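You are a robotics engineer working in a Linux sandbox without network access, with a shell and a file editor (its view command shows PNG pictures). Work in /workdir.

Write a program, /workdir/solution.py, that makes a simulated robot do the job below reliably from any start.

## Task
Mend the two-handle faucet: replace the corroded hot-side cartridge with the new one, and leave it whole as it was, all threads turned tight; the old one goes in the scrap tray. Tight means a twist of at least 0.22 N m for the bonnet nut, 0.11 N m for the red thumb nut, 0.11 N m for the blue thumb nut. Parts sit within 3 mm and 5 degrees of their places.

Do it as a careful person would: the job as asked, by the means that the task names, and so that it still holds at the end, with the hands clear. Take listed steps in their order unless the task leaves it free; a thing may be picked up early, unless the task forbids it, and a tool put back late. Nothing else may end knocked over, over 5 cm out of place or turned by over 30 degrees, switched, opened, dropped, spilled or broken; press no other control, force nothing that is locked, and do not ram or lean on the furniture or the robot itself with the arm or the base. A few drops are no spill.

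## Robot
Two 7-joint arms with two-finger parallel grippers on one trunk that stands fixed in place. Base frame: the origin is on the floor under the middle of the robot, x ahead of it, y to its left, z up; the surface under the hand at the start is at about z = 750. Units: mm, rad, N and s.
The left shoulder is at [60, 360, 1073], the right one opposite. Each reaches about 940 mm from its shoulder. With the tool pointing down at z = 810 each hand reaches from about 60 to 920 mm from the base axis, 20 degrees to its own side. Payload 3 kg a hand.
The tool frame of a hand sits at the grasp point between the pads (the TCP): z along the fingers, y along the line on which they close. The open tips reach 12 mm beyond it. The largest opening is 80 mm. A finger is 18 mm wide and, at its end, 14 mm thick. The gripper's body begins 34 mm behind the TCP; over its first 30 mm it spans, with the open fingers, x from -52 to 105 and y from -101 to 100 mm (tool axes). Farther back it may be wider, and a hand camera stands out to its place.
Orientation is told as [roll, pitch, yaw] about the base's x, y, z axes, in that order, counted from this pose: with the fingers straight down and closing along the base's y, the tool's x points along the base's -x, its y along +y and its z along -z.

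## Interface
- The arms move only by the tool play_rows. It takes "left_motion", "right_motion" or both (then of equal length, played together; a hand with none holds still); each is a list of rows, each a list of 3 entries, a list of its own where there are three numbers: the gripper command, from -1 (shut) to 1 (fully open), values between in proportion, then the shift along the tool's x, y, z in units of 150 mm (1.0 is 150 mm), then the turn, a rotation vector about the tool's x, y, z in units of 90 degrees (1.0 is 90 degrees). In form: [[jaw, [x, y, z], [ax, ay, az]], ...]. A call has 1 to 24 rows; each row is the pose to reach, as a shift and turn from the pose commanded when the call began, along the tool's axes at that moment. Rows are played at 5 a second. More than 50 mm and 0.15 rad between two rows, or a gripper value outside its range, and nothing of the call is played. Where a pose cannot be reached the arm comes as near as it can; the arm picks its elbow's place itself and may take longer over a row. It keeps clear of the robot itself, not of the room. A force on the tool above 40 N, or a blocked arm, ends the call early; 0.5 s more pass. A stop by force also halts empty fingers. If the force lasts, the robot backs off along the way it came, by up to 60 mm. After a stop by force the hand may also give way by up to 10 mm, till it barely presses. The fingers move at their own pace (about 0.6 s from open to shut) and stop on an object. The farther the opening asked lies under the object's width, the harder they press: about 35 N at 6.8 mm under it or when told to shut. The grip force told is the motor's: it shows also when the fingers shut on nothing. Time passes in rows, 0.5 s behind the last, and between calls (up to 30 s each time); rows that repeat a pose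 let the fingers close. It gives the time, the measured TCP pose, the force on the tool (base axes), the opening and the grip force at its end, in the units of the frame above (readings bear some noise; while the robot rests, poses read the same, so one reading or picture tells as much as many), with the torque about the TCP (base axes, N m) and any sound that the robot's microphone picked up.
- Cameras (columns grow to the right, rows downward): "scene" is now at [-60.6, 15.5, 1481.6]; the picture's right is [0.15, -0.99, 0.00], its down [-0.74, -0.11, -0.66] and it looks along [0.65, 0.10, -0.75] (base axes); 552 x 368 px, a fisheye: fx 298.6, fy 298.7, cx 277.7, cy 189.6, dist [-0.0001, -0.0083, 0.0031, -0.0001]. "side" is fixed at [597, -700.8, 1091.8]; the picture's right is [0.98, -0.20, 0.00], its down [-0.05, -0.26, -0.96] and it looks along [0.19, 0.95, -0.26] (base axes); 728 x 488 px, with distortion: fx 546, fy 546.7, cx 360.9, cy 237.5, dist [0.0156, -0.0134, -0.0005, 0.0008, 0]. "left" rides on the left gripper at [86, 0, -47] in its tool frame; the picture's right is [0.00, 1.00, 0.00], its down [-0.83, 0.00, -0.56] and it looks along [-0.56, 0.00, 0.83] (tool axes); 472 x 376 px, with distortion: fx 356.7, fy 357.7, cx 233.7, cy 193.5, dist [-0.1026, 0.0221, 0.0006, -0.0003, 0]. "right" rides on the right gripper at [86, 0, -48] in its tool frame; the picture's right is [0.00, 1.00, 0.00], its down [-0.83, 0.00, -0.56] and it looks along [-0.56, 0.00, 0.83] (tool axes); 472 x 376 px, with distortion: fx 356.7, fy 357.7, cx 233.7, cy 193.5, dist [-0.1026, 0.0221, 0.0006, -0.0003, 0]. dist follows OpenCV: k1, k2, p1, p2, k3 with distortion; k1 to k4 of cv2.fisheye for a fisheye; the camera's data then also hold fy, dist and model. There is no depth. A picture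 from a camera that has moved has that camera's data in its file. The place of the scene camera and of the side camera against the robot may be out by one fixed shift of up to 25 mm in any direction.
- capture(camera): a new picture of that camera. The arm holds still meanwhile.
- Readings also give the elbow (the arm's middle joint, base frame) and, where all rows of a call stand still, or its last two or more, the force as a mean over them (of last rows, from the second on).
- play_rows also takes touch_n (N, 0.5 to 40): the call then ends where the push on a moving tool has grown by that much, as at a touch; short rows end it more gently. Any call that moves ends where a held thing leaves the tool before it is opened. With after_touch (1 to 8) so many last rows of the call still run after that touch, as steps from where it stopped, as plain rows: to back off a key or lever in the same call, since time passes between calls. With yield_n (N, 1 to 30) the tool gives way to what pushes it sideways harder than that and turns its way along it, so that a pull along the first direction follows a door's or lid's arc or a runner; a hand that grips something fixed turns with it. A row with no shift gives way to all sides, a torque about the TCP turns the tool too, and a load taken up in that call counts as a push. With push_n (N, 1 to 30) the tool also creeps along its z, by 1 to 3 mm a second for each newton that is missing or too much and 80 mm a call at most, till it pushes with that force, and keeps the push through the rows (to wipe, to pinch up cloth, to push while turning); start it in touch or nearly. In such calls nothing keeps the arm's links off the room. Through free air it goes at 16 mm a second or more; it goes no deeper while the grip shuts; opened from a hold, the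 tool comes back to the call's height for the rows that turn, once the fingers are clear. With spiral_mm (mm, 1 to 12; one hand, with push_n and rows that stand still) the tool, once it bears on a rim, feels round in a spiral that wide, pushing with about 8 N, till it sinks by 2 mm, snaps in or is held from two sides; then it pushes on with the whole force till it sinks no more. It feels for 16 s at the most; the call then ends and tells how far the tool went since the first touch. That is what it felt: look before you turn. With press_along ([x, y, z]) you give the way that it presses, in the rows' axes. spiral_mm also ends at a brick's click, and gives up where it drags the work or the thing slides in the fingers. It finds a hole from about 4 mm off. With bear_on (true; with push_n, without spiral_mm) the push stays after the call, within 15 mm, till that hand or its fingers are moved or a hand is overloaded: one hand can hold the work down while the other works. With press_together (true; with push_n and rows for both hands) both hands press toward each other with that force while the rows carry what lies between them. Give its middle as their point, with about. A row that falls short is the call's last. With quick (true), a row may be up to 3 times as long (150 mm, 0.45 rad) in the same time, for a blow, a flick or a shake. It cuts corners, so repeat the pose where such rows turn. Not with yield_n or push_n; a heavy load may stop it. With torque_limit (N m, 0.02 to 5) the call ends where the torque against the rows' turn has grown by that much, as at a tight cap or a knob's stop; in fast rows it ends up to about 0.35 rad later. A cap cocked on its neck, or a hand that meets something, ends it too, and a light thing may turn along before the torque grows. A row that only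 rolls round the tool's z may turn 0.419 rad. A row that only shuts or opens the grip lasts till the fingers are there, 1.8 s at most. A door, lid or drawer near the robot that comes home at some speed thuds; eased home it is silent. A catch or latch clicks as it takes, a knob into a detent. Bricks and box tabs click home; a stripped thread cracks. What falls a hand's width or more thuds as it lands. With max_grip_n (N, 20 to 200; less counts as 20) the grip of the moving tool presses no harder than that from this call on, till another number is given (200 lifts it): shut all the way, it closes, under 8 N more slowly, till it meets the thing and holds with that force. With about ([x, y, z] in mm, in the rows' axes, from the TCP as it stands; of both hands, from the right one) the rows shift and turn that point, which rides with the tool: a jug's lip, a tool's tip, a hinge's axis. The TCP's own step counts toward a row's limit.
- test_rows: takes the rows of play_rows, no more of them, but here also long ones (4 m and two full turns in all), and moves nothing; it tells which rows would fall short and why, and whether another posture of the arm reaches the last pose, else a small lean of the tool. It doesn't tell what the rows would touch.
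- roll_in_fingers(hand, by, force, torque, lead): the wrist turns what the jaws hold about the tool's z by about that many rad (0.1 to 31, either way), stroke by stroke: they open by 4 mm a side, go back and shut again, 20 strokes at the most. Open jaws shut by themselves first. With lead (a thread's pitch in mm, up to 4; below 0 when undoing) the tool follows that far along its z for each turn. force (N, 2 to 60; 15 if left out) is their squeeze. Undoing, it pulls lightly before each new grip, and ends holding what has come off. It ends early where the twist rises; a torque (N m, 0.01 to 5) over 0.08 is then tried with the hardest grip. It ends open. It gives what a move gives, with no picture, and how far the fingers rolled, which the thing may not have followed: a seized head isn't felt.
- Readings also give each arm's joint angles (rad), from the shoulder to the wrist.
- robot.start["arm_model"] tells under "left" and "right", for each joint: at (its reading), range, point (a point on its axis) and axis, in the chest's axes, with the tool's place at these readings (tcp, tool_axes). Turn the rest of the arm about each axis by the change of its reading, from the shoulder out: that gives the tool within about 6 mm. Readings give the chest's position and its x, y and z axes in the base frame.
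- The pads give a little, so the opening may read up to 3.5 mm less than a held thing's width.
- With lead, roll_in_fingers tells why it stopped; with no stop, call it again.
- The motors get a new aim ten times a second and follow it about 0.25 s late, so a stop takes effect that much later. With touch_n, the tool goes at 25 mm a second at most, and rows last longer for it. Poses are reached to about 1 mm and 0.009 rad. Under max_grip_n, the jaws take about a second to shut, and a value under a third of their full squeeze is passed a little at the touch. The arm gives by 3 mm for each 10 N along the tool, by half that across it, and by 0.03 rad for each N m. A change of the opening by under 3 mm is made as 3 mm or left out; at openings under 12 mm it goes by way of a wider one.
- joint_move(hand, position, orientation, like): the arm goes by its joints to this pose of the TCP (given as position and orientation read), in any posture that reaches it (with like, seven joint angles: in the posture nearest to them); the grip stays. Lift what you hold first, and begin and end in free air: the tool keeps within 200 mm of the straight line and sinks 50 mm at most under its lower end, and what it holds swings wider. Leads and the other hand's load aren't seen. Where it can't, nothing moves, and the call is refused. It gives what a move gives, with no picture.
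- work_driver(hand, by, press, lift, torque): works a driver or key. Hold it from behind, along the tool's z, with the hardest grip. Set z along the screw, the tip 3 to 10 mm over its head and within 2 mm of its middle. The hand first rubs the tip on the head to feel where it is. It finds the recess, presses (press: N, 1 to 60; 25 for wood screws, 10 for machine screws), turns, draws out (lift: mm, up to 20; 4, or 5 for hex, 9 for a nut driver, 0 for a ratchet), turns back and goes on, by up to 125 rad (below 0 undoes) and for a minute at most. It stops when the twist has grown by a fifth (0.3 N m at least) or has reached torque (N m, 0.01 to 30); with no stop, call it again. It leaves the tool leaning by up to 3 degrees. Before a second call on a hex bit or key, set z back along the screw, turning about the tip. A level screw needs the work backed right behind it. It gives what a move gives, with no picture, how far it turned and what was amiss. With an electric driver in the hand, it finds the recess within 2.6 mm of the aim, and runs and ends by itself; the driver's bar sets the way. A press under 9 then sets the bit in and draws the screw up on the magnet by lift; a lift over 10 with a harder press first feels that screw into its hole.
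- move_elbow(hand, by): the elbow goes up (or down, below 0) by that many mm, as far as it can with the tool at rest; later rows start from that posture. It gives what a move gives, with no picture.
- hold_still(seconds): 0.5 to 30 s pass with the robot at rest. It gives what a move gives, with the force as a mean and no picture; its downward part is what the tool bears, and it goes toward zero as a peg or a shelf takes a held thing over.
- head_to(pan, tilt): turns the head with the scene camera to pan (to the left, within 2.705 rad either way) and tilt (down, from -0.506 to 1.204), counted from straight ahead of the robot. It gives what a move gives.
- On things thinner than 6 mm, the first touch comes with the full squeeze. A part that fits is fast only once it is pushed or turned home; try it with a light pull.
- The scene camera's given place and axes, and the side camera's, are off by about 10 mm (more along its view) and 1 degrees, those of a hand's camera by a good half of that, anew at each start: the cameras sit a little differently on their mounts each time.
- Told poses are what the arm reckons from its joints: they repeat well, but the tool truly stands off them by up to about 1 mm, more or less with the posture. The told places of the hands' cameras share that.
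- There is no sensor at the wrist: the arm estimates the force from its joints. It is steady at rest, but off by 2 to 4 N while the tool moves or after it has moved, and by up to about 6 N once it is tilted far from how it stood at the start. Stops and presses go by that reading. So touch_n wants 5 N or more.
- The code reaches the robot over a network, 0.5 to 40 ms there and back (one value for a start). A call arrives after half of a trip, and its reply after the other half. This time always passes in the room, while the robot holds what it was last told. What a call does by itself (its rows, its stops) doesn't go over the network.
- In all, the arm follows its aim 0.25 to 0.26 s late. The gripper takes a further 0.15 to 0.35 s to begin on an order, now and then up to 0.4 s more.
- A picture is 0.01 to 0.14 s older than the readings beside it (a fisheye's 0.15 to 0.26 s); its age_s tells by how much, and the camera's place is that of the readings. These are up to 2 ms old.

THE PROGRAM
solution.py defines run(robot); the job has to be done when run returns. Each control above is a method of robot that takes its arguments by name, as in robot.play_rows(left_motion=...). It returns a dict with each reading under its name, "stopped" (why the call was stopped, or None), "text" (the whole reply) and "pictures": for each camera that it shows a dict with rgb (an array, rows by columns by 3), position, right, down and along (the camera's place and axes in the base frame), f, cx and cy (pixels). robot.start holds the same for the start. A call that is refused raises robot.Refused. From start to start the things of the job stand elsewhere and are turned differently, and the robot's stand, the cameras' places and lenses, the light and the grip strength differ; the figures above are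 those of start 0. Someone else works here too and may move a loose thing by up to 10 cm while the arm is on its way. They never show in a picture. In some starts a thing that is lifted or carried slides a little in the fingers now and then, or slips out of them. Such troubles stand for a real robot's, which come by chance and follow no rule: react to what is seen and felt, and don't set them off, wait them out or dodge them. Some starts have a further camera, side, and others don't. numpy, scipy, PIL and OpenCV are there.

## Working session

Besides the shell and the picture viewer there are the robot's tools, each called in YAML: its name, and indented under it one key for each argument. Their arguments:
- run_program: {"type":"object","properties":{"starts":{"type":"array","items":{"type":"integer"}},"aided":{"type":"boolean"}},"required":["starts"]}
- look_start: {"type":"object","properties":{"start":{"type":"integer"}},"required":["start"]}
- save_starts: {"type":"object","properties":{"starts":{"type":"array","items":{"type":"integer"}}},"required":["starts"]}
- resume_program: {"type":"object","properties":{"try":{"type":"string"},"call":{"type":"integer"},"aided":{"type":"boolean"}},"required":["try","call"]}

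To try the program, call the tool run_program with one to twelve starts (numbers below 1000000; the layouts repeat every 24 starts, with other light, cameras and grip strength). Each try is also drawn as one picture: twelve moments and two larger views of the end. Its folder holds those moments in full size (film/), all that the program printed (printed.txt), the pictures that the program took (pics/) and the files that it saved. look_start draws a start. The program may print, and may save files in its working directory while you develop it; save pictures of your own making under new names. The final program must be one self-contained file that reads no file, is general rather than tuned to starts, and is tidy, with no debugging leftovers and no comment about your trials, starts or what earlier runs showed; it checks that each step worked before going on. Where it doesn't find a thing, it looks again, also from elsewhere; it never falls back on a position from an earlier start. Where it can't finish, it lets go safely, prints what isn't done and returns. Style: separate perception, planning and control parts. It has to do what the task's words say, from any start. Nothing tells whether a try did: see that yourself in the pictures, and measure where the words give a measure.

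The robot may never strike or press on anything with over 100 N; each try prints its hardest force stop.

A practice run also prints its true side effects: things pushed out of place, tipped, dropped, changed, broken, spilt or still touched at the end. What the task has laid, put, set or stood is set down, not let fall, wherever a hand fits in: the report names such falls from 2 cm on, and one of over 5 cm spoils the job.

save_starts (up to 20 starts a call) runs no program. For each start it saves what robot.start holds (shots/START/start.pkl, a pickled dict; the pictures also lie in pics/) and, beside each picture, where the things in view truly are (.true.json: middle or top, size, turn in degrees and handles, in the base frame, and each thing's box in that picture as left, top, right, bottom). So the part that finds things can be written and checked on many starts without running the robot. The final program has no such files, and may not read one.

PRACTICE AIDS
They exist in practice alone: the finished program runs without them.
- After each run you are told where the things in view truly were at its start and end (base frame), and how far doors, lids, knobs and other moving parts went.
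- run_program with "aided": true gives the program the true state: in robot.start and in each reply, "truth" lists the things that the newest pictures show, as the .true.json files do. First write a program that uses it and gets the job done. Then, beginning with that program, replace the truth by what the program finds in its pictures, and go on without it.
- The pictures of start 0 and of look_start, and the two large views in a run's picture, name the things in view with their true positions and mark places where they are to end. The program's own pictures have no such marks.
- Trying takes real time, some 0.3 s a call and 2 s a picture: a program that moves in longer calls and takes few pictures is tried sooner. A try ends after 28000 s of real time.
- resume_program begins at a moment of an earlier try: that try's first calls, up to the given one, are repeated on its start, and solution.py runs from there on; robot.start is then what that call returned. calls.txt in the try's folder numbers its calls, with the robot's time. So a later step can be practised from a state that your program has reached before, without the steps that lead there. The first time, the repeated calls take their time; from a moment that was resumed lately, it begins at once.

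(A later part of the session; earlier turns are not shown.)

```bash
cd /workdir; cat src/4_control.py
```

```text
# ======================================================================================
# Control
# ======================================================================================

LIGHT_GRIP, FIRM_GRIP = 20.0, 30.0
TOUCH = 6.0
REACH = 785.0       # from the shoulder, with the fingers pointing down


class Arm:
    """One arm with its gripper and its camera."""

    def __init__(self, robot, side, bench):
        self.robot, self.side, self.bench = robot, side, bench
        self.outward = 1 if side == "left" else -1
        self.shoulder = np.array([60.0, 360.0 * self.outward, 1073.0])
        self.mount = np.zeros(6)
        self.held = None
        self.jaw = 1.0
        self.pose = Pose(np.zeros(3), 0.0)
        self._read(robot.start)
        self._take_up_reading()

    # ---- readings ----

    def _read(self, reply):
        self.tcp = np.array(reply[f"{self.side}_position"])
        turn = Rotation.from_euler("xyz", reply[f"{self.side}_orientation"])
        self.axes = turn.as_matrix() @ np.diag([-1.0, 1.0, -1.0])
        self.gap = reply[f"{self.side}_finger_gap"]

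    def _turned_from(self, pose):
        return (bearing(np.cross(self.axes[:, 1], UP)) - pose.yaw + 180) % 360 - 180

    def _take_up_reading(self):
        """Goes on from where the arm is, after it has not gone where it was told."""
        self.commanded = (self.tcp, self.axes)
        tilt = np.degrees(np.arcsin(self.axes[2, 0]))
        self.pose = replace(self.pose, yaw=self.pose.yaw + self._turned_from(self.pose),
                            tilt=tilt if abs(tilt) > 1 else 0.0)
        self.pose = self.pose.moved(self.tcp - self.pose.tcp)

    @property
    def point(self):
        """Where the pose's point really is."""
        return self.pose.point + self.tcp - self.pose.tcp

    def look(self):
        return View(self.robot.capture(camera=self.side)["pictures"][self.side], self.mount)

    # ---- reach ----

    def facing(self, point, roll=0.0):
        """The yaw at which the wrist is rolled outward by that much."""
        return bearing(point - self.shoulder) + self.outward * roll

    def yaw_range(self, point, beyond=0.0):
        return sorted((self.facing(point, -170 - beyond), self.facing(point, 100 + beyond)))

    def overreach(self, point):
        return np.linalg.norm((point - self.shoulder)[:2]) - REACH

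    def drawn_in(self, pose):
        """The pose, pulled toward the shoulder as far as it is out of reach."""
        wrist = pose.tcp - 210 * pose.axes[:, 2]
        return pose.moved(-max(self.overreach(wrist), 0) * heading(self.facing(wrist)))

    def reaches(self, pose):
        poses = self.bench.route(self.pose, pose, self.held)
        rows = self._rows(poses[::len(poses) // 23 + 1] + [pose])
        return "fall short" not in self.robot.test_rows(**rows)["text"]

    # ---- moves ----

    def _rows(self, poses):
        tcp, axes = self.commanded
        return {f"{self.side}_motion": [
            [self.jaw, ((pose.tcp - tcp) @ axes / 150).tolist(),
             (Rotation.from_matrix(axes.T @ pose.axes).as_rotvec() / (np.pi / 2)).tolist()] for pose in poses]}

    def _play(self, poses, **options):
        """Plays the poses as rows. Gives False if a touch has ended them."""
        for first in range(0, len(poses), 24):
            some, start, (tcp, _) = poses[first:first + 24], self.pose, self.commanded
            reply = self.robot.play_rows(**self._rows(some), **options)
            self._read(reply)
            self.pose, self.commanded = some[-1], (some[-1].tcp, some[-1].axes)
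            stopped = reply["stopped"] or ""
            if "touch_n" in options and "as much as was asked" in stopped:
                way = self.pose.tcp - tcp
                self.pose = self.pose.moved((np.clip((self.tcp - tcp) @ way / (way @ way), 0, 1) - 1) * way)
                self.commanded = (self.pose.tcp, self.pose.axes)
                self._check_hold()
                return False
            if stopped or "out of reach" in reply["text"]:
                self.pose = min([start, *some], key=lambda pose: np.linalg.norm(pose.tcp - self.tcp)
                                + abs(self._turned_from(pose)))
                self._take_up_reading()
                self._check_hold(stopped)
                raise Trouble(stopped or f"the {self.side} arm cannot reach that far")
            self._check_hold()
            if self.jaw > -1:
                self.trim(0.25)
        return True

    def go(self, pose, step=25.0):
        self._play(path(self.pose, pose, step))

    def travel(self, pose):
        self._play(self.bench.route(self.pose, pose, self.held))

    def back_off(self):
        """Takes the empty hand straight up, over everything."""
        self.go(self.pose.moved(max(self.bench.headroom(self.pose, None), 0) * UP), step=20)

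    def rest(self):
        """Takes the hand up and back, out of the way."""
        self.back_off()
        self.go(Pose(np.array([430.0, 460.0 * self.outward, self.bench.table + 340]), 0.0), step=35)

    def trim(self, share=1.0):
        """In free air: makes up, in the following moves, for how far the hand stands off its aim."""
        tcp, axes = self.commanded
        turn = Rotation.from_matrix(axes.T @ self.axes).as_rotvec()
        self.commanded = (tcp + share * (self.tcp - tcp), axes @ Rotation.from_rotvec(0.25 * turn).as_matrix())

    def feel(self, z, force=TOUCH):
        """Goes slowly down to z. Gives False if it meets something on the way."""
        return self._play(path(self.pose, self.pose.at(z), 2.5), touch_n=force)

    def sink(self, z, beyond=0.0):
        """Goes down till it bears, to `beyond` under z at most. Gives how far over z it has come to rest."""
        for force in (TOUCH, TOUCH + 2, TOUCH + 2):
            before = self.point[2]
            if self.feel(z - beyond, force) or self.point[2] < z + 1.5 or self.point[2] > before - 1:
                break
        return self.point[2] - z

    def spiral_in(self):
        """Presses the held part down and feels round for the hole."""
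        reply = self.robot.play_rows(**{f"{self.side}_motion": [[self.jaw, [0, 0, 0], [0, 0, 0]]] * 3},
                                     push_n=8, spiral_mm=4, press_along=(-UP @ self.axes).tolist())
        self._read(reply)
        self._take_up_reading()
        self._check_hold(reply["stopped"] or "")

    # ---- the fingers ----

    def set_opening(self, width):
        """The fingers go to this opening during the next move."""
        self.held = None
        self.jaw = float(np.clip(width / 40 - 1, -1, 1))

    def open(self, width):
        self.set_opening(width)
        self._play([self.pose])

    def grip(self, grasp, force=LIGHT_GRIP):
        """Shuts the fingers on the part; from then on the hand works about the part's foot."""
        self.jaw = -1.0
        self._play([self.pose], max_grip_n=force)
        if abs(self.gap - grasp.width) > 2.5:
            self.open(grasp.opening)
            raise Trouble(f"the {grasp.part.name} is not between the fingers")
        offset = (grasp.pose.point - self.tcp) @ self.pose.axes
        offset[1] = grasp.pose.offset[1]
        self.pose = self.pose.by(offset)
        self.held = replace(grasp, pose=self.pose)

    def _check_hold(self, stopped=""):
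        held = self.held
        if held and ("left the tool" in stopped or self.gap < 0.4 * held.width):
            if not self.bench.on_faucet(held.part):
                self.bench.lies[held.part] = Lie.upright(held.part.shape, self.bench.floor_under(self.tcp))
                self.bench.astray.add(held.part)
            self.open(held.opening)
            raise Trouble(f"the {held.part.name} has slipped out of the fingers")

    def pulls_free(self):
        """Whether the held part follows a light pull upward."""
        start = self.pose
        for _ in range(2):
            before = self.tcp[2]
            self.go(self.pose.moved(3.0 * UP))
            if self.tcp[2] - before < 1.6:
                self.go(start)
                return False
        return True

    def turn(self, yaw, pitch):
        """Turns the held nut to this yaw, following its thread."""
        self.go(replace(self.pose.moved(pitch * (yaw - self.pose.yaw) / 360 * UP), yaw=yaw))

    def stroke(self, yaw, pitch):
        """Turns the held nut to this yaw. Gives False if the pads slip round it instead.

        The nuts have flats, so the opening swells and shrinks while the pads slip, and only then.
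        """
        start = self.pose.yaw
        gaps = []
        for angle in (3, 11, 19, 27) if self.pose.tilt else (4, 11.5, 19, 26.5, 34, 41.5):
            self.turn(start + np.sign(yaw - start) * angle, pitch)
            gaps.append(self.gap)
        follows = np.ptp(gaps) < 0.45
        if follows:
            self.turn(yaw, pitch)
        return follows
```

```bash
cd /workdir; cat src/5_job.py; cat dev/hook.py
```

```text
# ======================================================================================
# The job
# ======================================================================================

ATTEMPTS = 4
FOUND = 0.45        # the least edge support at which a shape counts as found


class Job:
    def __init__(self, robot):
        self.robot = robot
        self.left, self.right = Arm(robot, "left"), Arm(robot, "right")
        self.bench = Bench()
        self.yaws = {}      # the hand's yaw with which each part was last set down
        self.hang = 0.0     # how far the held part's foot lies under the hand's point

    def steps(self):
        return [
            ("find the faucet", self.find_faucet),
            ("take off the red thumb nut", lambda: self.take_off(RED_NUT)),
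            ("take off the handle", lambda: self.take_off(HANDLE)),
            ("take off the trim cover", lambda: self.take_off(COVER)),
            ("take off the bonnet nut", lambda: self.take_off(BONNET)),
            ("take out the old cartridge", lambda: self.take_off(OLD_CARTRIDGE)),
            ("put the old cartridge in the scrap tray", self.scrap_old_cartridge),
            ("fit the new cartridge", lambda: self.put_on(NEW_CARTRIDGE, SOCKET)),
            ("fit and tighten the bonnet nut", lambda: self.put_on(BONNET, NEW_CARTRIDGE)),
            ("fit the trim cover", lambda: self.put_on(COVER, BONNET)),
            ("fit the handle", lambda: self.put_on(HANDLE, COVER)),
            ("fit and tighten the red thumb nut", lambda: self.put_on(RED_NUT, HANDLE)),
            ("check the height of the hot side", self.check_height),
            ("make sure that the blue thumb nut is tight", self.tighten_blue_nut),
        ]

    # ---- finding things ----

    def travel(self, arm, pose):
        arm.travel(pose, self.bench.travel_height(arm.held))

    def view_of(self, arm, target, yaw, tilt=0.0, higher=0.0):
        z = max(self.bench.travel_height(arm.held), target[2] + 65) + higher
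        self.travel(arm, replace(viewpoint(target, yaw, tilt, z), lead=arm.pose.lead))
        return arm.look()

    def views_around(self, arm, place, tilt=0.0):
        """Wider views of the place and of what is around it."""
        yaw = arm.pose.yaw if tilt else arm.facing(place)
        for forward, aside in ((0, 0), (-90, 0), (0, 100), (0, -100), (70, 0)):
            target = place + forward * heading(0) + aside * heading(90)
            try:
                yield self.view_of(arm, target, yaw, tilt, higher=70)
            except Dropped:
                raise
            except Trouble:
                yield arm.look()

    def calibrate(self, arm, shape, foot):
        """Views the thing from all round. Gives the calibration, yet to be finished."""
        calibration = Calibration(shape, foot)
        arm.set_opening(80)
        for roll, higher, aside in ((10, 55, 40), (10, 55, -40), (100, 55, 0), (100, 4, 0),
                                    (-80, 4, 0), (-80, 55, 0), (-170, 20, 0)):
            yaw = arm.facing(foot, roll)
            point = at_height(calibration.foot, self.bench.travel_height() + higher)
            self.travel(arm, Pose(point + aside * heading(yaw + 90), yaw))
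            calibration.add(arm.look())
            arm.mount = calibration.mount
        if len(calibration.sightings) < 6:
            raise Trouble(f"the {arm.side} camera has lost sight of what it is calibrated on")
        return calibration

    def finish_calibration(self, arm, calibration, foot_height):
        if calibration.finish(foot_height) > 1.2:
            raise Trouble(f"the views of the {arm.side} camera disagree")
        arm.mount = calibration.mount

    def first_views(self):
        for arm in (self.left, self.right):
            yield View(self.robot.start["pictures"][arm.side], arm.mount)
        for y in (200, 0, 400):
            self.travel(self.left, Pose(np.array([520.0, y, self.bench.table + 330]), 0.0))
            yield self.left.look()

    def find_faucet(self):
        arm, bench = self.left, self.bench
        self.rest(self.right)
        sights = (spot_thumb_nut(view, RED_NUT, bench.table) for view in self.first_views())
        foot = next((foot for foot in sights if foot is not None), None)
        if foot is None:
            raise Trouble("the red thumb nut is nowhere to be seen")
        calibration = self.calibrate(arm, RED_NUT.shape, foot)
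        bench.table = self.feel_top(calibration.foot) - FAUCET_HEIGHT
        self.finish_calibration(arm, calibration, bench.table + RED_NUT.level)
        bench.hot = calibration.foot
        bench.left = heading(90)
        for view in self.views_around(arm, bench.cold + 80 * bench.left):
            blue = spot_thumb_nut(view, BLUE_NUT, bench.table)
            if blue is not None and abs(np.linalg.norm(bench.hot - blue) - HANDLES_APART) < 8:
                bench.left = heading(bearing(bench.hot - blue))
                break
        else:
            raise Trouble("the cold side is nowhere to be seen")
        bench.places[NEW_CARTRIDGE] = self.find_vessel(arm, DISH, bench.hot + 135 * bench.left)

    def feel_top(self, foot):
        """The height of the red thumb nut's top, felt with the shut fingers."""
        arm, top = self.left, self.bench.table + FAUCET_HEIGHT
        arm.set_opening(0)
        self.travel(arm, Pose(at_height(foot, top + 26), arm.pose.yaw))
        heights = []
        for _ in range(ATTEMPTS):
            if not arm.feel(arm.pose.at(top - 10)):
                heights.append(arm.tcp[2] - 12.3)
            arm.go(arm.pose.moved(6 * UP))
            if len(heights) > 1 and abs(heights[-1] - heights[-2]) < 0.7:
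                return np.mean(heights[-2:])
        raise Trouble("the top of the red thumb nut cannot be felt")

    def find_vessel(self, arm, vessel, guess):
        guess = at_height(guess, self.bench.table)
        for view in self.views_around(arm, guess):
            place, whole = spot_vessel(view, vessel, self.bench.table)
            if place is not None and not whole:
                view = self.view_of(arm, place, arm.pose.yaw, higher=70)
                place, whole = spot_vessel(view, vessel, self.bench.table)
            if whole:
                self.bench.places[vessel] = place
                return place
        raise Trouble(f"the {vessel.name} is nowhere to be seen")

    def find(self, arm, name, shape, guess, yaw, tilt):
        """The foot of the shape, from a view right over it."""
        for _ in range(ATTEMPTS):
            view = self.view_of(arm, guess + shape.height * UP, yaw, tilt)
            foot, support = best_match(view, shape, guess, 8)
            if support > FOUND:
                return foot
            for view in self.views_around(arm, guess, tilt):
                foot, support = best_match(view, shape, guess, 140)
                if support > FOUND:
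                    break
            else:
                break
            guess = foot
        raise Trouble(f"the {name} is nowhere to be seen")

    def find_hot_side(self, top, yaw, tilt):
        """Finds the hot side's axis anew, by the part that is topmost on it."""
        self.bench.hot = self.find(self.left, top.name, top.fitted, self.bench.seat(top), yaw, tilt)
        return self.bench.hot

    # ---- handling ----

    def work_yaw(self, part):
        """The yaw of the left hand for this part at the faucet."""
        along = bearing(self.bench.left)
        return along + {BONNET: 25, COVER: 0, OLD_CARTRIDGE: -180, NEW_CARTRIDGE: -180}.get(part, -90)

    def stroke_range(self, arm, part):
        if part.tilt:
            return self.work_yaw(part) - 30, self.work_yaw(part) + 30
        return arm.yaw_range(self.bench.seat(part))

    def close_on(self, arm, part, foot, yaw, force=LIGHT_GRIP):
        """Goes down round the part and grips it. Gives whether the part is held."""
        goal = Pose(foot + part.grip * UP, yaw, part.tilt)
        above = foot[2] + part.shape.height + 16
        if np.linalg.norm((arm.pose.point - goal.point)[:2]) > 5 or abs(arm.pose.yaw - yaw) > 1:
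            self.travel(arm, goal.at(max(above, arm.pose.point[2])))
        arm.go(goal.at(above), step=25)
        arm.trim()
        if not arm.feel(goal) and not arm.feel(goal, TOUCH + 2):
            if arm.point[2] > goal.point[2] + 2:
                return False
            arm.go(arm.pose.moved(0.7 * UP))
        if not arm.grip(part, force):
            arm.open(part.opening)
            return False
        lead = arm.pose.lead + (foot - arm.point) @ heading(yaw)
        arm.pose = replace(arm.pose.moved(lead * heading(yaw)), lead=lead)
        self.hang = arm.point[2] - foot[2]
        return True

    def pick_up(self, arm, part):
        """Finds a part that stands loose, and lifts it."""
        bench = self.bench
        for _ in range(ATTEMPTS):
            arm.set_opening(part.opening)
            foot = bench.places[part]
            liked = self.yaws.get(part, self.work_yaw(part)) if arm is self.left else 0.0
            low, high = (30, 150) if part.tilt else arm.yaw_range(foot)
            yaw = bench.grasp_yaw(part, foot, liked, low, high)
            foot = bench.places[part] = self.find(arm, part.name, part.shape, foot, yaw, part.tilt)
            yaw = bench.grasp_yaw(part, foot, liked, low, high)
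            self.travel(arm, Pose(foot + (part.shape.height + 38) * UP, yaw, part.tilt))
            foot, support = best_match(arm.look(), part.shape, foot, 6)
            if support > 0.8 * FOUND and self.close_on(arm, part, foot, yaw):
                arm.go(arm.pose.moved(20 * UP), step=10)
                return
        raise Trouble(f"the {part.name} cannot be picked up")

    def set_down(self, arm, part, foot, yaw):
        """Lowers the held part until it stands, and lets go."""
        pose = Pose(foot + (self.hang + 14) * UP, yaw, part.tilt, arm.pose.lead)
        self.travel(arm, pose)
        low = pose.moved(-20 * UP)
        if arm.feel(low) or (arm.point[2] > low.point[2] + 8 and arm.feel(low, TOUCH + 2)):
            raise Trouble(f"there is nothing under the {part.name}")
        self.bench.places[part], self.yaws[part] = at_height(arm.point, foot[2]), yaw
        self.let_go(arm, part)

    def let_go(self, arm, part):
        arm.open(part.opening)
        arm.go(arm.pose.moved((part.shape.height - self.hang + 20) * UP), step=20)
        arm.pose = replace(arm.pose.moved(-arm.pose.lead * heading(arm.pose.yaw)), lead=0.0)

    def regrip(self, arm, part, yaw, force=LIGHT_GRIP):
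        """Opens the fingers, swings back to this yaw and takes the nut again."""
        arm.open(part.opening - 3)
        arm.go(Pose(at_height(self.bench.seat(part), arm.pose.point[2]), yaw, part.tilt))
        if not arm.grip(part, force):
            raise Trouble(f"the {part.name} is not between the fingers")

    def unscrew(self, arm, part):
        low, high = self.stroke_range(arm, part)
        turned = 0.0
        for _ in range(int((part.turns + 2) * 360 / (high - low))):
            start = arm.pose.yaw
            follows = turned > 0 or arm.stroke(high, part.pitch)
            if turned:
                arm.turn(high, part.pitch)
            turned += (high - start) * follows
            if turned > (part.turns - 0.05) * 360 and arm.pulls_free():
                return
            self.regrip(arm, part, low, LIGHT_GRIP if follows else FIRM_GRIP)
        raise Trouble(f"the {part.name} does not come off")

    def screw_on(self, arm, part):
        low, high = self.stroke_range(arm, part)
        arm.go(arm.pose.moved(-0.7 * UP))
        turned = 0.0
        while turned < (part.turns + 1.5) * 360:
            start = arm.pose.yaw
            if arm.stroke(low, part.pitch):
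                turned += start - low
            elif turned > (part.turns - 0.4) * 360:
                return self.tighten(arm, part)
            else:
                raise Trouble(f"the {part.name} jams on its thread")
            self.regrip(arm, part, high)
        raise Trouble(f"the {part.name} does not take on its thread")

    def tighten(self, arm, part):
        """Turns the nut on until a firm grip slips round it, which takes well over the twist asked."""
        high = self.stroke_range(arm, part)[1]
        for _ in range(3 * ATTEMPTS):
            self.regrip(arm, part, high, FIRM_GRIP)
            if not arm.stroke(high - 60, 0.0):
                return
        raise Trouble(f"the {part.name} does not get tight")

    def insert(self, arm, part, below):
        """Lowers the held part over the stem, or into the socket, until it bears."""
        bench = self.bench
        yaw = self.stroke_range(arm, part)[1] if part is RED_NUT else self.work_yaw(part)
        axis = self.find_hot_side(below, yaw, part.tilt)
        pose = Pose(axis, yaw, part.tilt, arm.pose.lead)
        base = bench.table + self.hang
        seated = base + part.level + part.pitch * part.turns
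        self.travel(arm, pose.at(arm.pose.point[2]))
        arm.go(pose.at(base + (SOCKET_RIM if below is SOCKET else STEM_TIP) + 6), step=20)
        arm.trim()
        if part.level < STEM_SHOULDER and below is not SOCKET and arm.feel(pose.at(base + STEM_SHOULDER + 3)):
            arm.trim()
        for attempt in range(ATTEMPTS):
            arm.feel(arm.pose.at(seated - 5), TOUCH + 2 * min(attempt, 1))
            if arm.point[2] < seated + 1.5:
                return
            if attempt:
                arm.spiral_in()
        raise Trouble(f"the {part.name} does not go home")

    # ---- the steps ----

    def take_off(self, part):
        arm, bench = self.left, self.bench
        yaw = self.stroke_range(arm, part)[0] if part is RED_NUT else self.work_yaw(part)
        arm.set_opening(part.opening)
        for _ in range(ATTEMPTS):
            foot = self.find_hot_side(part, yaw, part.tilt)
            if self.close_on(arm, part, foot, yaw, FIRM_GRIP if part.pitch else LIGHT_GRIP):
                break
        else:
            raise Trouble(f"the {part.name} cannot be gripped")
        if part.pitch:
            self.unscrew(arm, part)
        elif not arm.pulls_free():
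            raise Trouble(f"the {part.name} is stuck")
        arm.go(arm.pose.at(bench.travel_height(part)), step=12)
        yaw = bearing(bench.left) if part.tilt else self.work_yaw(part)
        lefts = range(-200, -300, -10) if part is OLD_CARTRIDGE else range(40, 260, 10)
        self.set_down(arm, part, bench.free_spot(part, yaw, lefts), yaw)

    def scrap_old_cartridge(self):
        arm, bench, part = self.right, self.bench, OLD_CARTRIDGE
        self.rest(self.left)
        calibration = self.calibrate(arm, part.shape, bench.places[part])
        self.finish_calibration(arm, calibration, bench.table)
        self.find_vessel(arm, TRAY, bench.cold - 140 * bench.left + 30 * bench.front)
        self.pick_up(arm, part)
        floor = self.find_vessel(arm, TRAY, bench.places[TRAY])
        self.set_down(arm, part, floor, arm.pose.yaw)
        self.find(arm, part.name, part.shape, floor, arm.pose.yaw, 0.0)
        self.rest(arm)

    def put_on(self, part, below):
        arm = self.left
        self.pick_up(arm, part)
        self.insert(arm, part, below)
        del self.bench.places[part]
        if part.pitch:
            self.screw_on(arm, part)
        self.let_go(arm, part)

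    def check_height(self):
        self.find_hot_side(RED_NUT, self.left.pose.yaw, 0.0)
        if abs(self.feel_top(self.bench.hot) - self.bench.table - FAUCET_HEIGHT) > 1.5:
            raise Trouble("the red thumb nut stands at another height than before")

    def tighten_blue_nut(self):
        bench, part = self.bench, BLUE_NUT
        arm, other = (self.left, self.right) if bench.cold[1] > 0 else (self.right, self.left)
        self.rest(other)
        arm.set_opening(part.opening)
        yaw = arm.facing(bench.cold) + 30
        foot = self.find(arm, part.name, part.shape, bench.seat(part), yaw, 0.0)
        if not self.close_on(arm, part, foot, yaw, FIRM_GRIP):
            raise Trouble(f"the {part.name} cannot be gripped")
        if arm.stroke(yaw - 60, 0.0):
            raise Trouble(f"the {part.name} does not get tight")
        self.let_go(arm, part)

    def rest(self, arm):
        """Takes the hand up and back, out of the way."""
        self.travel(arm, Pose(np.array([430.0, 460.0 * arm.outward, self.bench.table + 340]), 0.0))


def run(robot):
    job = Job(robot)
    steps = job.steps()
    for done, (_, step) in enumerate(steps):
        try:
            step()
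        except (Trouble, robot.Refused) as trouble:
            print(f"Stopped: {trouble}. Not done: " + "; ".join(name for name, _ in steps[done:]) + ".")
            break
    else:
        print("The faucet is mended and the old cartridge is in the scrap tray.")
    for arm in (job.left, job.right):
        job.rest(arm)


# ---------------- development hook ----------------
import pickle as _pk, time as _time, traceback as _tb, functools as _ft, json as _json
np.set_printoptions(precision=1, suppress=True, linewidth=200)
_S = dict(n=0, t=0.0, calls=0, truth={}, depth=0, job=None)
_T0 = _time.time()
def _log(*a): print(f"{_S['t']:6.1f} #{_S['calls']}", *a, flush=True)
def _key(t): return t['name'] + ('' if t['name'] not in ('trim cover', 'faucet handle') else '*' if _cold(t) else '')
def _cold(t):
    b = _S['truth'].get('blue thumb nut')
    return b is not None and np.hypot(t['centre'][0] - b[0], t['centre'][1] - b[1]) < 8
_WATCH = ('two-handle', 'new cart', 'corroded', 'trim', 'faucet handle', 'bonnet', 'red th', 'blue th', 'scrap', 'spares')
def _truth(r, quiet=False):
    out = []
    for t in sorted(r.get('truth') or [], key=lambda t: not t['name'].startswith('blue')):
        if t['name'].startswith(_WATCH) and 'centre' in t:
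            v = (*t['centre'], t['yaw'], t.get('tilt') or 0); k = _key(t); o = _S['truth'].get(k)
            if o is None or max(abs(a - b) for a, b in zip(o, v)) >= 2:
                _S['truth'][k] = v; out.append(f"{k[:9]}({v[0]:.0f},{v[1]:.0f},{v[2]:.0f} y{v[3]:.0f} t{v[4]:.0f})")
    if out and not quiet: _log('   T', ' '.join(out))
class _Robot:
    def __init__(s, r): s._r = r; s.start = r.start; s.Refused = r.Refused; _truth(r.start)
    def __getattr__(s, name):
        f = getattr(s._r, name)
        def g(**k):
            r = f(**k); _S['calls'] += 1; _S['t'] = r.get('clock', _S['t']); _S['last'] = r
            ex = [l[:260] for l in r['text'].split('\n') if l and not l.startswith(('left_', 'right_', 'chest', 'head', 'clock', 'stops so far'))
                  and 'as much as was asked' not in l and 'joints allow' not in l and name != 'capture']
            if ex: _log('   !', name, *ex)
            if name == 'capture':
                _S['n'] += 1; j = _S['job']; a = j.left if k['camera'] == 'left' else j.right
                _pk.dump(dict(pic=r['pictures'][k['camera']], mount=a.mount, tcp=a.tcp, axes=a.axes, gap=a.gap, held=a.held and a.held.name, truth=r.get('truth'), t=_S['t']), open(f"p{_S['n']:03d}.pkl", 'wb'))
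                _truth(r)
            elif _S['job'] and (_S['job'].left.held or _S['job'].right.held) and not _S.get('hush'): _truth(r)
            return r
        return g
def _fmt(x):
    if isinstance(x, (Part, Vessel)): return x.name
    if isinstance(x, Arm): return x.side[0].upper()
    if isinstance(x, Shape): return f"S{len(x.pieces)}{x.colour}"
    if isinstance(x, (float, np.floating)): return f"{x:.2f}"
    if isinstance(x, tuple): return '(' + ','.join(map(_fmt, x)) + ')'
    if isinstance(x, Pose): return f"P{x.point}y{x.yaw:.0f}"
    if isinstance(x, (View, Calibration, Job)): return ''
    return str(x)
def _trace(owner, name, extra=None, hush=False):
    f = getattr(owner, name) if not isinstance(owner, dict) else owner[name]
    @_ft.wraps(f)
    def g(*a, **k):
        old = _S.get('hush'); _S['hush'] = old or hush
        try: r = f(*a, **k)
        except Trouble as e: _log('  X', name, type(e).__name__, e); raise
        finally: _S['hush'] = old
        _log('  ', name, ' '.join(map(_fmt, a)), '->', _fmt(r), extra(*a) if extra else '')
        if hush: _truth(_S['last'])
        return r
    if isinstance(owner, dict): owner[name] = g
    else: setattr(owner, name, g)
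def _st(a):
    r = _S['last']; return f"pt={a.point} e={a.point-a.pose.point} lead={a.pose.lead:.1f} gap={a.gap} F={np.array(r[a.side+'_ft_force'])} Mz={r[a.side+'_moment'][2]}"
_trace(globals(), 'best_match', lambda *a: f"p{_S['n']}")
_trace(globals(), 'spot_vessel')
_trace(Calibration, 'finish', lambda c, z: f"mount={c.mount[:3]} {np.degrees(c.mount[3:])} foot={c.foot}")
for _n in ('feel', 'pulls_free', 'spiral_in'): _trace(Arm, _n, lambda a, *r: _st(a), hush=True)
_trace(Arm, 'stroke', lambda a, *r: _st(a), hush=True)
for _n in ('close_on', 'set_down', 'insert'): _trace(Job, _n, lambda j, a, *r: _st(a) + f" hang={getattr(j,'hang',0):.1f}")
_trace(Job, 'feel_top')
_steps = Job.steps
def _logged_steps(self):
    _S['job'] = self
    def wrap(n, f):
        def g(): _log('STEP', n, f"rt={_time.time()-_T0:.0f}"); f()
        return g
    return [(n, wrap(n, f)) for n, f in _steps(self)]
Job.steps = _logged_steps
_run = run
def run(robot):
    try: _run(_Robot(robot))
    except Exception: _tb.print_exc(); print(_tb.format_exc())
    _log('END', f"rt={_time.time()-_T0:.0f}"); print(' ' * 2500)
```

View /workdir/start0/pics/000_side.png

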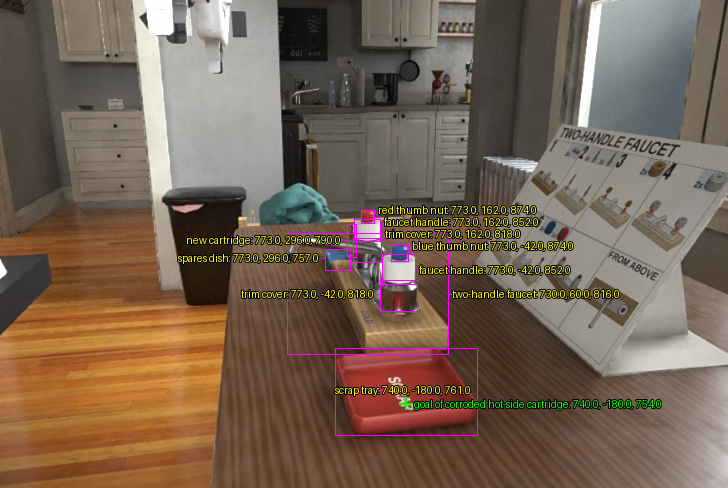

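```bash
cd /workdir; cat dev/lg.sh; ls runs | tr '\n' ' '; echo; cat src_013/3_planning.py | head -120; cat dev/t12.py
```

```text
# usage: lg.sh run start  -> filtered log
sed -E 's/ ?(left|right) joints allow a turn[^]]*\]//' /workdir/runs/$1_start$2/printed.txt | grep -vE '^ *$|! play_rows *$|^ +(File|~|job|self|arm|try|raise)|Traceback' | sed -E 's/ +/ /g' | cut -c1-${3:-200}
003_start0 004_start0 005_start0 006_start0 006_start1 006_start2 006_start3 007_start0 007_start1 007_start2 007_start3 008_start0 009_start0 010_start0 010_start1 010_start11 010_start2 010_start22 010_start3 011_start0 011_start11 011_start16 011_start22 011_start3 011_start5 011_start7 011_start9 012_start7 013_start1 013_start11 013_start13 013_start14 013_start17 013_start2 013_start20 013_start22 013_start4 013_start5 013_start6 013_start8 014_start1 014_start11 014_start13 014_start17 014_start2 014_start20 014_start5 014_start9 015_start24 015_start25 015_start26 015_start27 015_start28 015_start29 015_start30 015_start31 015_start32 015_start33 015_start34 015_start35 016_start3 017_start35 018_start35 


# ======================================================================================
# Planning
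# ======================================================================================

def heading(yaw):
    return np.array([np.cos(np.radians(yaw)), np.sin(np.radians(yaw)), 0.0])


def bearing(vector):
    return float(np.degrees(np.arctan2(vector[1], vector[0])))


def at_height(point, z):
    return np.array([point[0], point[1], z])


@dataclass(frozen=True)
class Pose:
    """The hand holds, or is about to hold, a part whose axis runs through `point`.

    The hand leans by `tilt` toward `yaw`, its camera on the upper side. The yaw is not wrapped, as
    the wrist cannot go round. `lead` is how far toward `yaw` the part sits off the pads' middle.
    """
    point: np.ndarray
    yaw: float
    tilt: float = 0.0
    lead: float = 0.0

    @property
    def axes(self):
        lean = Rotation.from_euler("yz", [self.tilt, self.yaw], degrees=True)
        return lean.as_matrix() @ np.diag([-1.0, 1.0, -1.0])

    @property
    def tcp(self):
        return self.point - self.lead * heading(self.yaw) - self.tilt / 10 * self.axes[:, 2]

    def moved(self, shift):
        return replace(self, point=self.point + shift)

    def at(self, z):
        return replace(self, point=at_height(self.point, z))

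    def toward(self, other, share):
        return Pose(*(mine + (theirs - mine) * share for mine, theirs in
                      zip(vars(self).values(), vars(other).values())))


def path(start, goal, step):
    """Poses from start to goal, spaced as the rows of a call may be."""
    distance = np.linalg.norm(goal.point - start.point)
    angle = np.hypot(goal.yaw - start.yaw, goal.tilt - start.tilt)
    only_rolls = start.tilt == goal.tilt == 0 and distance < 1.5
    count = int(max(1, np.ceil(distance / step), np.ceil(angle / (23.0 if only_rolls else 8.0))))
    return [start.toward(goal, (k + 1) / count) for k in range(count)]


def viewpoint(target, yaw, tilt, z):
    """The pose at height z from which the camera has the target ahead of the fingers."""
    pose = Pose(at_height(target, z), yaw, tilt)
    camera = pose.tcp + pose.axes @ (86.0, 0.0, -47.0)
    ray = pose.axes @ (-0.62, 0.0, 0.78)
    seen = camera + ray * (target[2] - camera[2]) / ray[2]
    shift = (target - seen) @ heading(yaw)
    return pose.moved((shift if tilt else min(shift, 0.0)) * heading(yaw))


def hand_points(opening):
    """Points on the fingers, the palm, the wrist and the camera, in the tool's frame."""
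    fingers = [(x, side * (opening / 2 + y), z) for x in (-9, 9) for side in (-1, 1)
               for y, z in ((0, 12), (14, 12), (0, -10), (20, -10), (26, -34))]
    palm = [(side * x, y, z) for side in (-1, 1) for y in np.linspace(-101, 101, 15)
            for x, z in ((20, -34), (26, -50), (33, -66), (33, -100))]
    wrist = [(x, y, z) for x, y, _ in ring(48.0, 0.0, 12) for z in (-110, -140, -170)]
    camera = [(x, y, z) for x in (45, 65, 85, 108) for y in (-24, 0, 24) for z in (-28, -70)]
    return np.array(fingers + palm + wrist + camera)


class Bench:
    """What stands where, and where there is room for the hand."""
    ROOM = 8.0

    def __init__(self):
        self.table = ROUGH_TABLE_HEIGHT
        self.hot = None             # the hot side's axis
        self.left = None            # the direction from the cold side to the hot side
        self.places = {}            # the foot of each loose part, the floor of each vessel

    @property
    def front(self):
        return np.cross(UP, self.left)

    @property
    def cold(self):
        return self.hot - HANDLES_APART * self.left

    def seat(self, part):
        return at_height(self.cold if part is BLUE_NUT else self.hot, self.table + part.level)

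    def travel_height(self, part=None):
        """The hand's height at which it, and the part that it holds, pass over everything."""
        return self.table + FAUCET_HEIGHT + 12 + (part.grip if part else 12)

    def obstacles(self, without):
        """Rounded boxes along the faucet: (middle, half length, half depth, rounding, height)."""
        middle = (self.hot + self.cold) / 2
        boxes = [(middle, 150, 55, 0, 52), (middle + 65 * self.front, 0, 75, 22, FAUCET_HEIGHT),
                 (self.cold, 0, 0, 25, FAUCET_HEIGHT), (self.hot, 0, 0, 25, FAUCET_HEIGHT)]
        for thing, place in self.places.items():
            if thing in without:
                continue
            if isinstance(thing, Vessel):
                boxes.append((place, 0, 0, 0.7 * thing.side, thing.rim))
            else:
                boxes.append((place, 0, 0, thing.shape.radius, place[2] - self.table + thing.shape.height))
        return boxes

    def clearance(self, points, without=(), flat=False):
exec(open('/workdir/dev/ds.py').read())
cv2.setNumThreads(1)
from multiprocessing import Pool
C=cases()
def job(i):
    c=C[i]; part=PARTS[c['part']]; V=[View(d['pic'],d['mount']) for d in c['d']][-3:]; tc=np.array(c['truth']['centre'],float)
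    t0=time.process_time()
    rng=np.random.default_rng(i); g=at_height(tc+rng.uniform(-25,25,3),750)
    body=[t for dd in c['d'] for t in dd['truth'] if t['name'].startswith('two-h')]
    mid=np.array([773,body[0]['centre'][1],750.]) if body else np.array([773,-999,750.])
    floors=[g+(x,y,0) for x in range(-100,101,50) for y in range(-100,101,50)]
    floors+=[f+44*UP for f in floors if abs(f[0]-mid[0])<75 and abs(f[1]-mid[1])<170]
    lie,sup=best_lie(V,part,floors,lambda l:True); t1=time.process_time()
    fl,fs=best_lie(V,part,floors,lambda l:np.linalg.norm(l.middle-tc)>25+20*part.slender)
    ims=[]
    for v in V:
        im,M=crop(v,tc,150,110,f"{i} {sup:.2f}")
        if lie:
            for p in v.project(lie.foot+outline(v,lie.shape,lie.foot,lie.turn)[0])[::2]: cv2.circle(im,tuple(np.round((M@[*p,1])*4).astype(int)),2,(255,0,255),-1,cv2.LINE_AA,2)
        ims.append(im)
    while len(ims)<3: ims.append(np.zeros((150,150,3),np.uint8))
    return f"{i:2d} {c['start']} {c['part']:14s} z{tc[2]:.0f} tilt {c['truth']['tilt']:4d} "+(f"est {lie.lean:4.0f} err {lie.middle-tc} sup {sup:.2f}" if lie else 'none')+(f" false {fs:.2f} {fl.middle-tc}" if fl else '')+f"  {t1-t0:.1f}s",ims
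if __name__=='__main__':
    with Pool(2) as P: R=P.map(job,range(len(C)),1)
    for r in R: print(r[0])
    sheet([im for r in R for im in r[1]],12,'/workdir/pics/wide.png')
```

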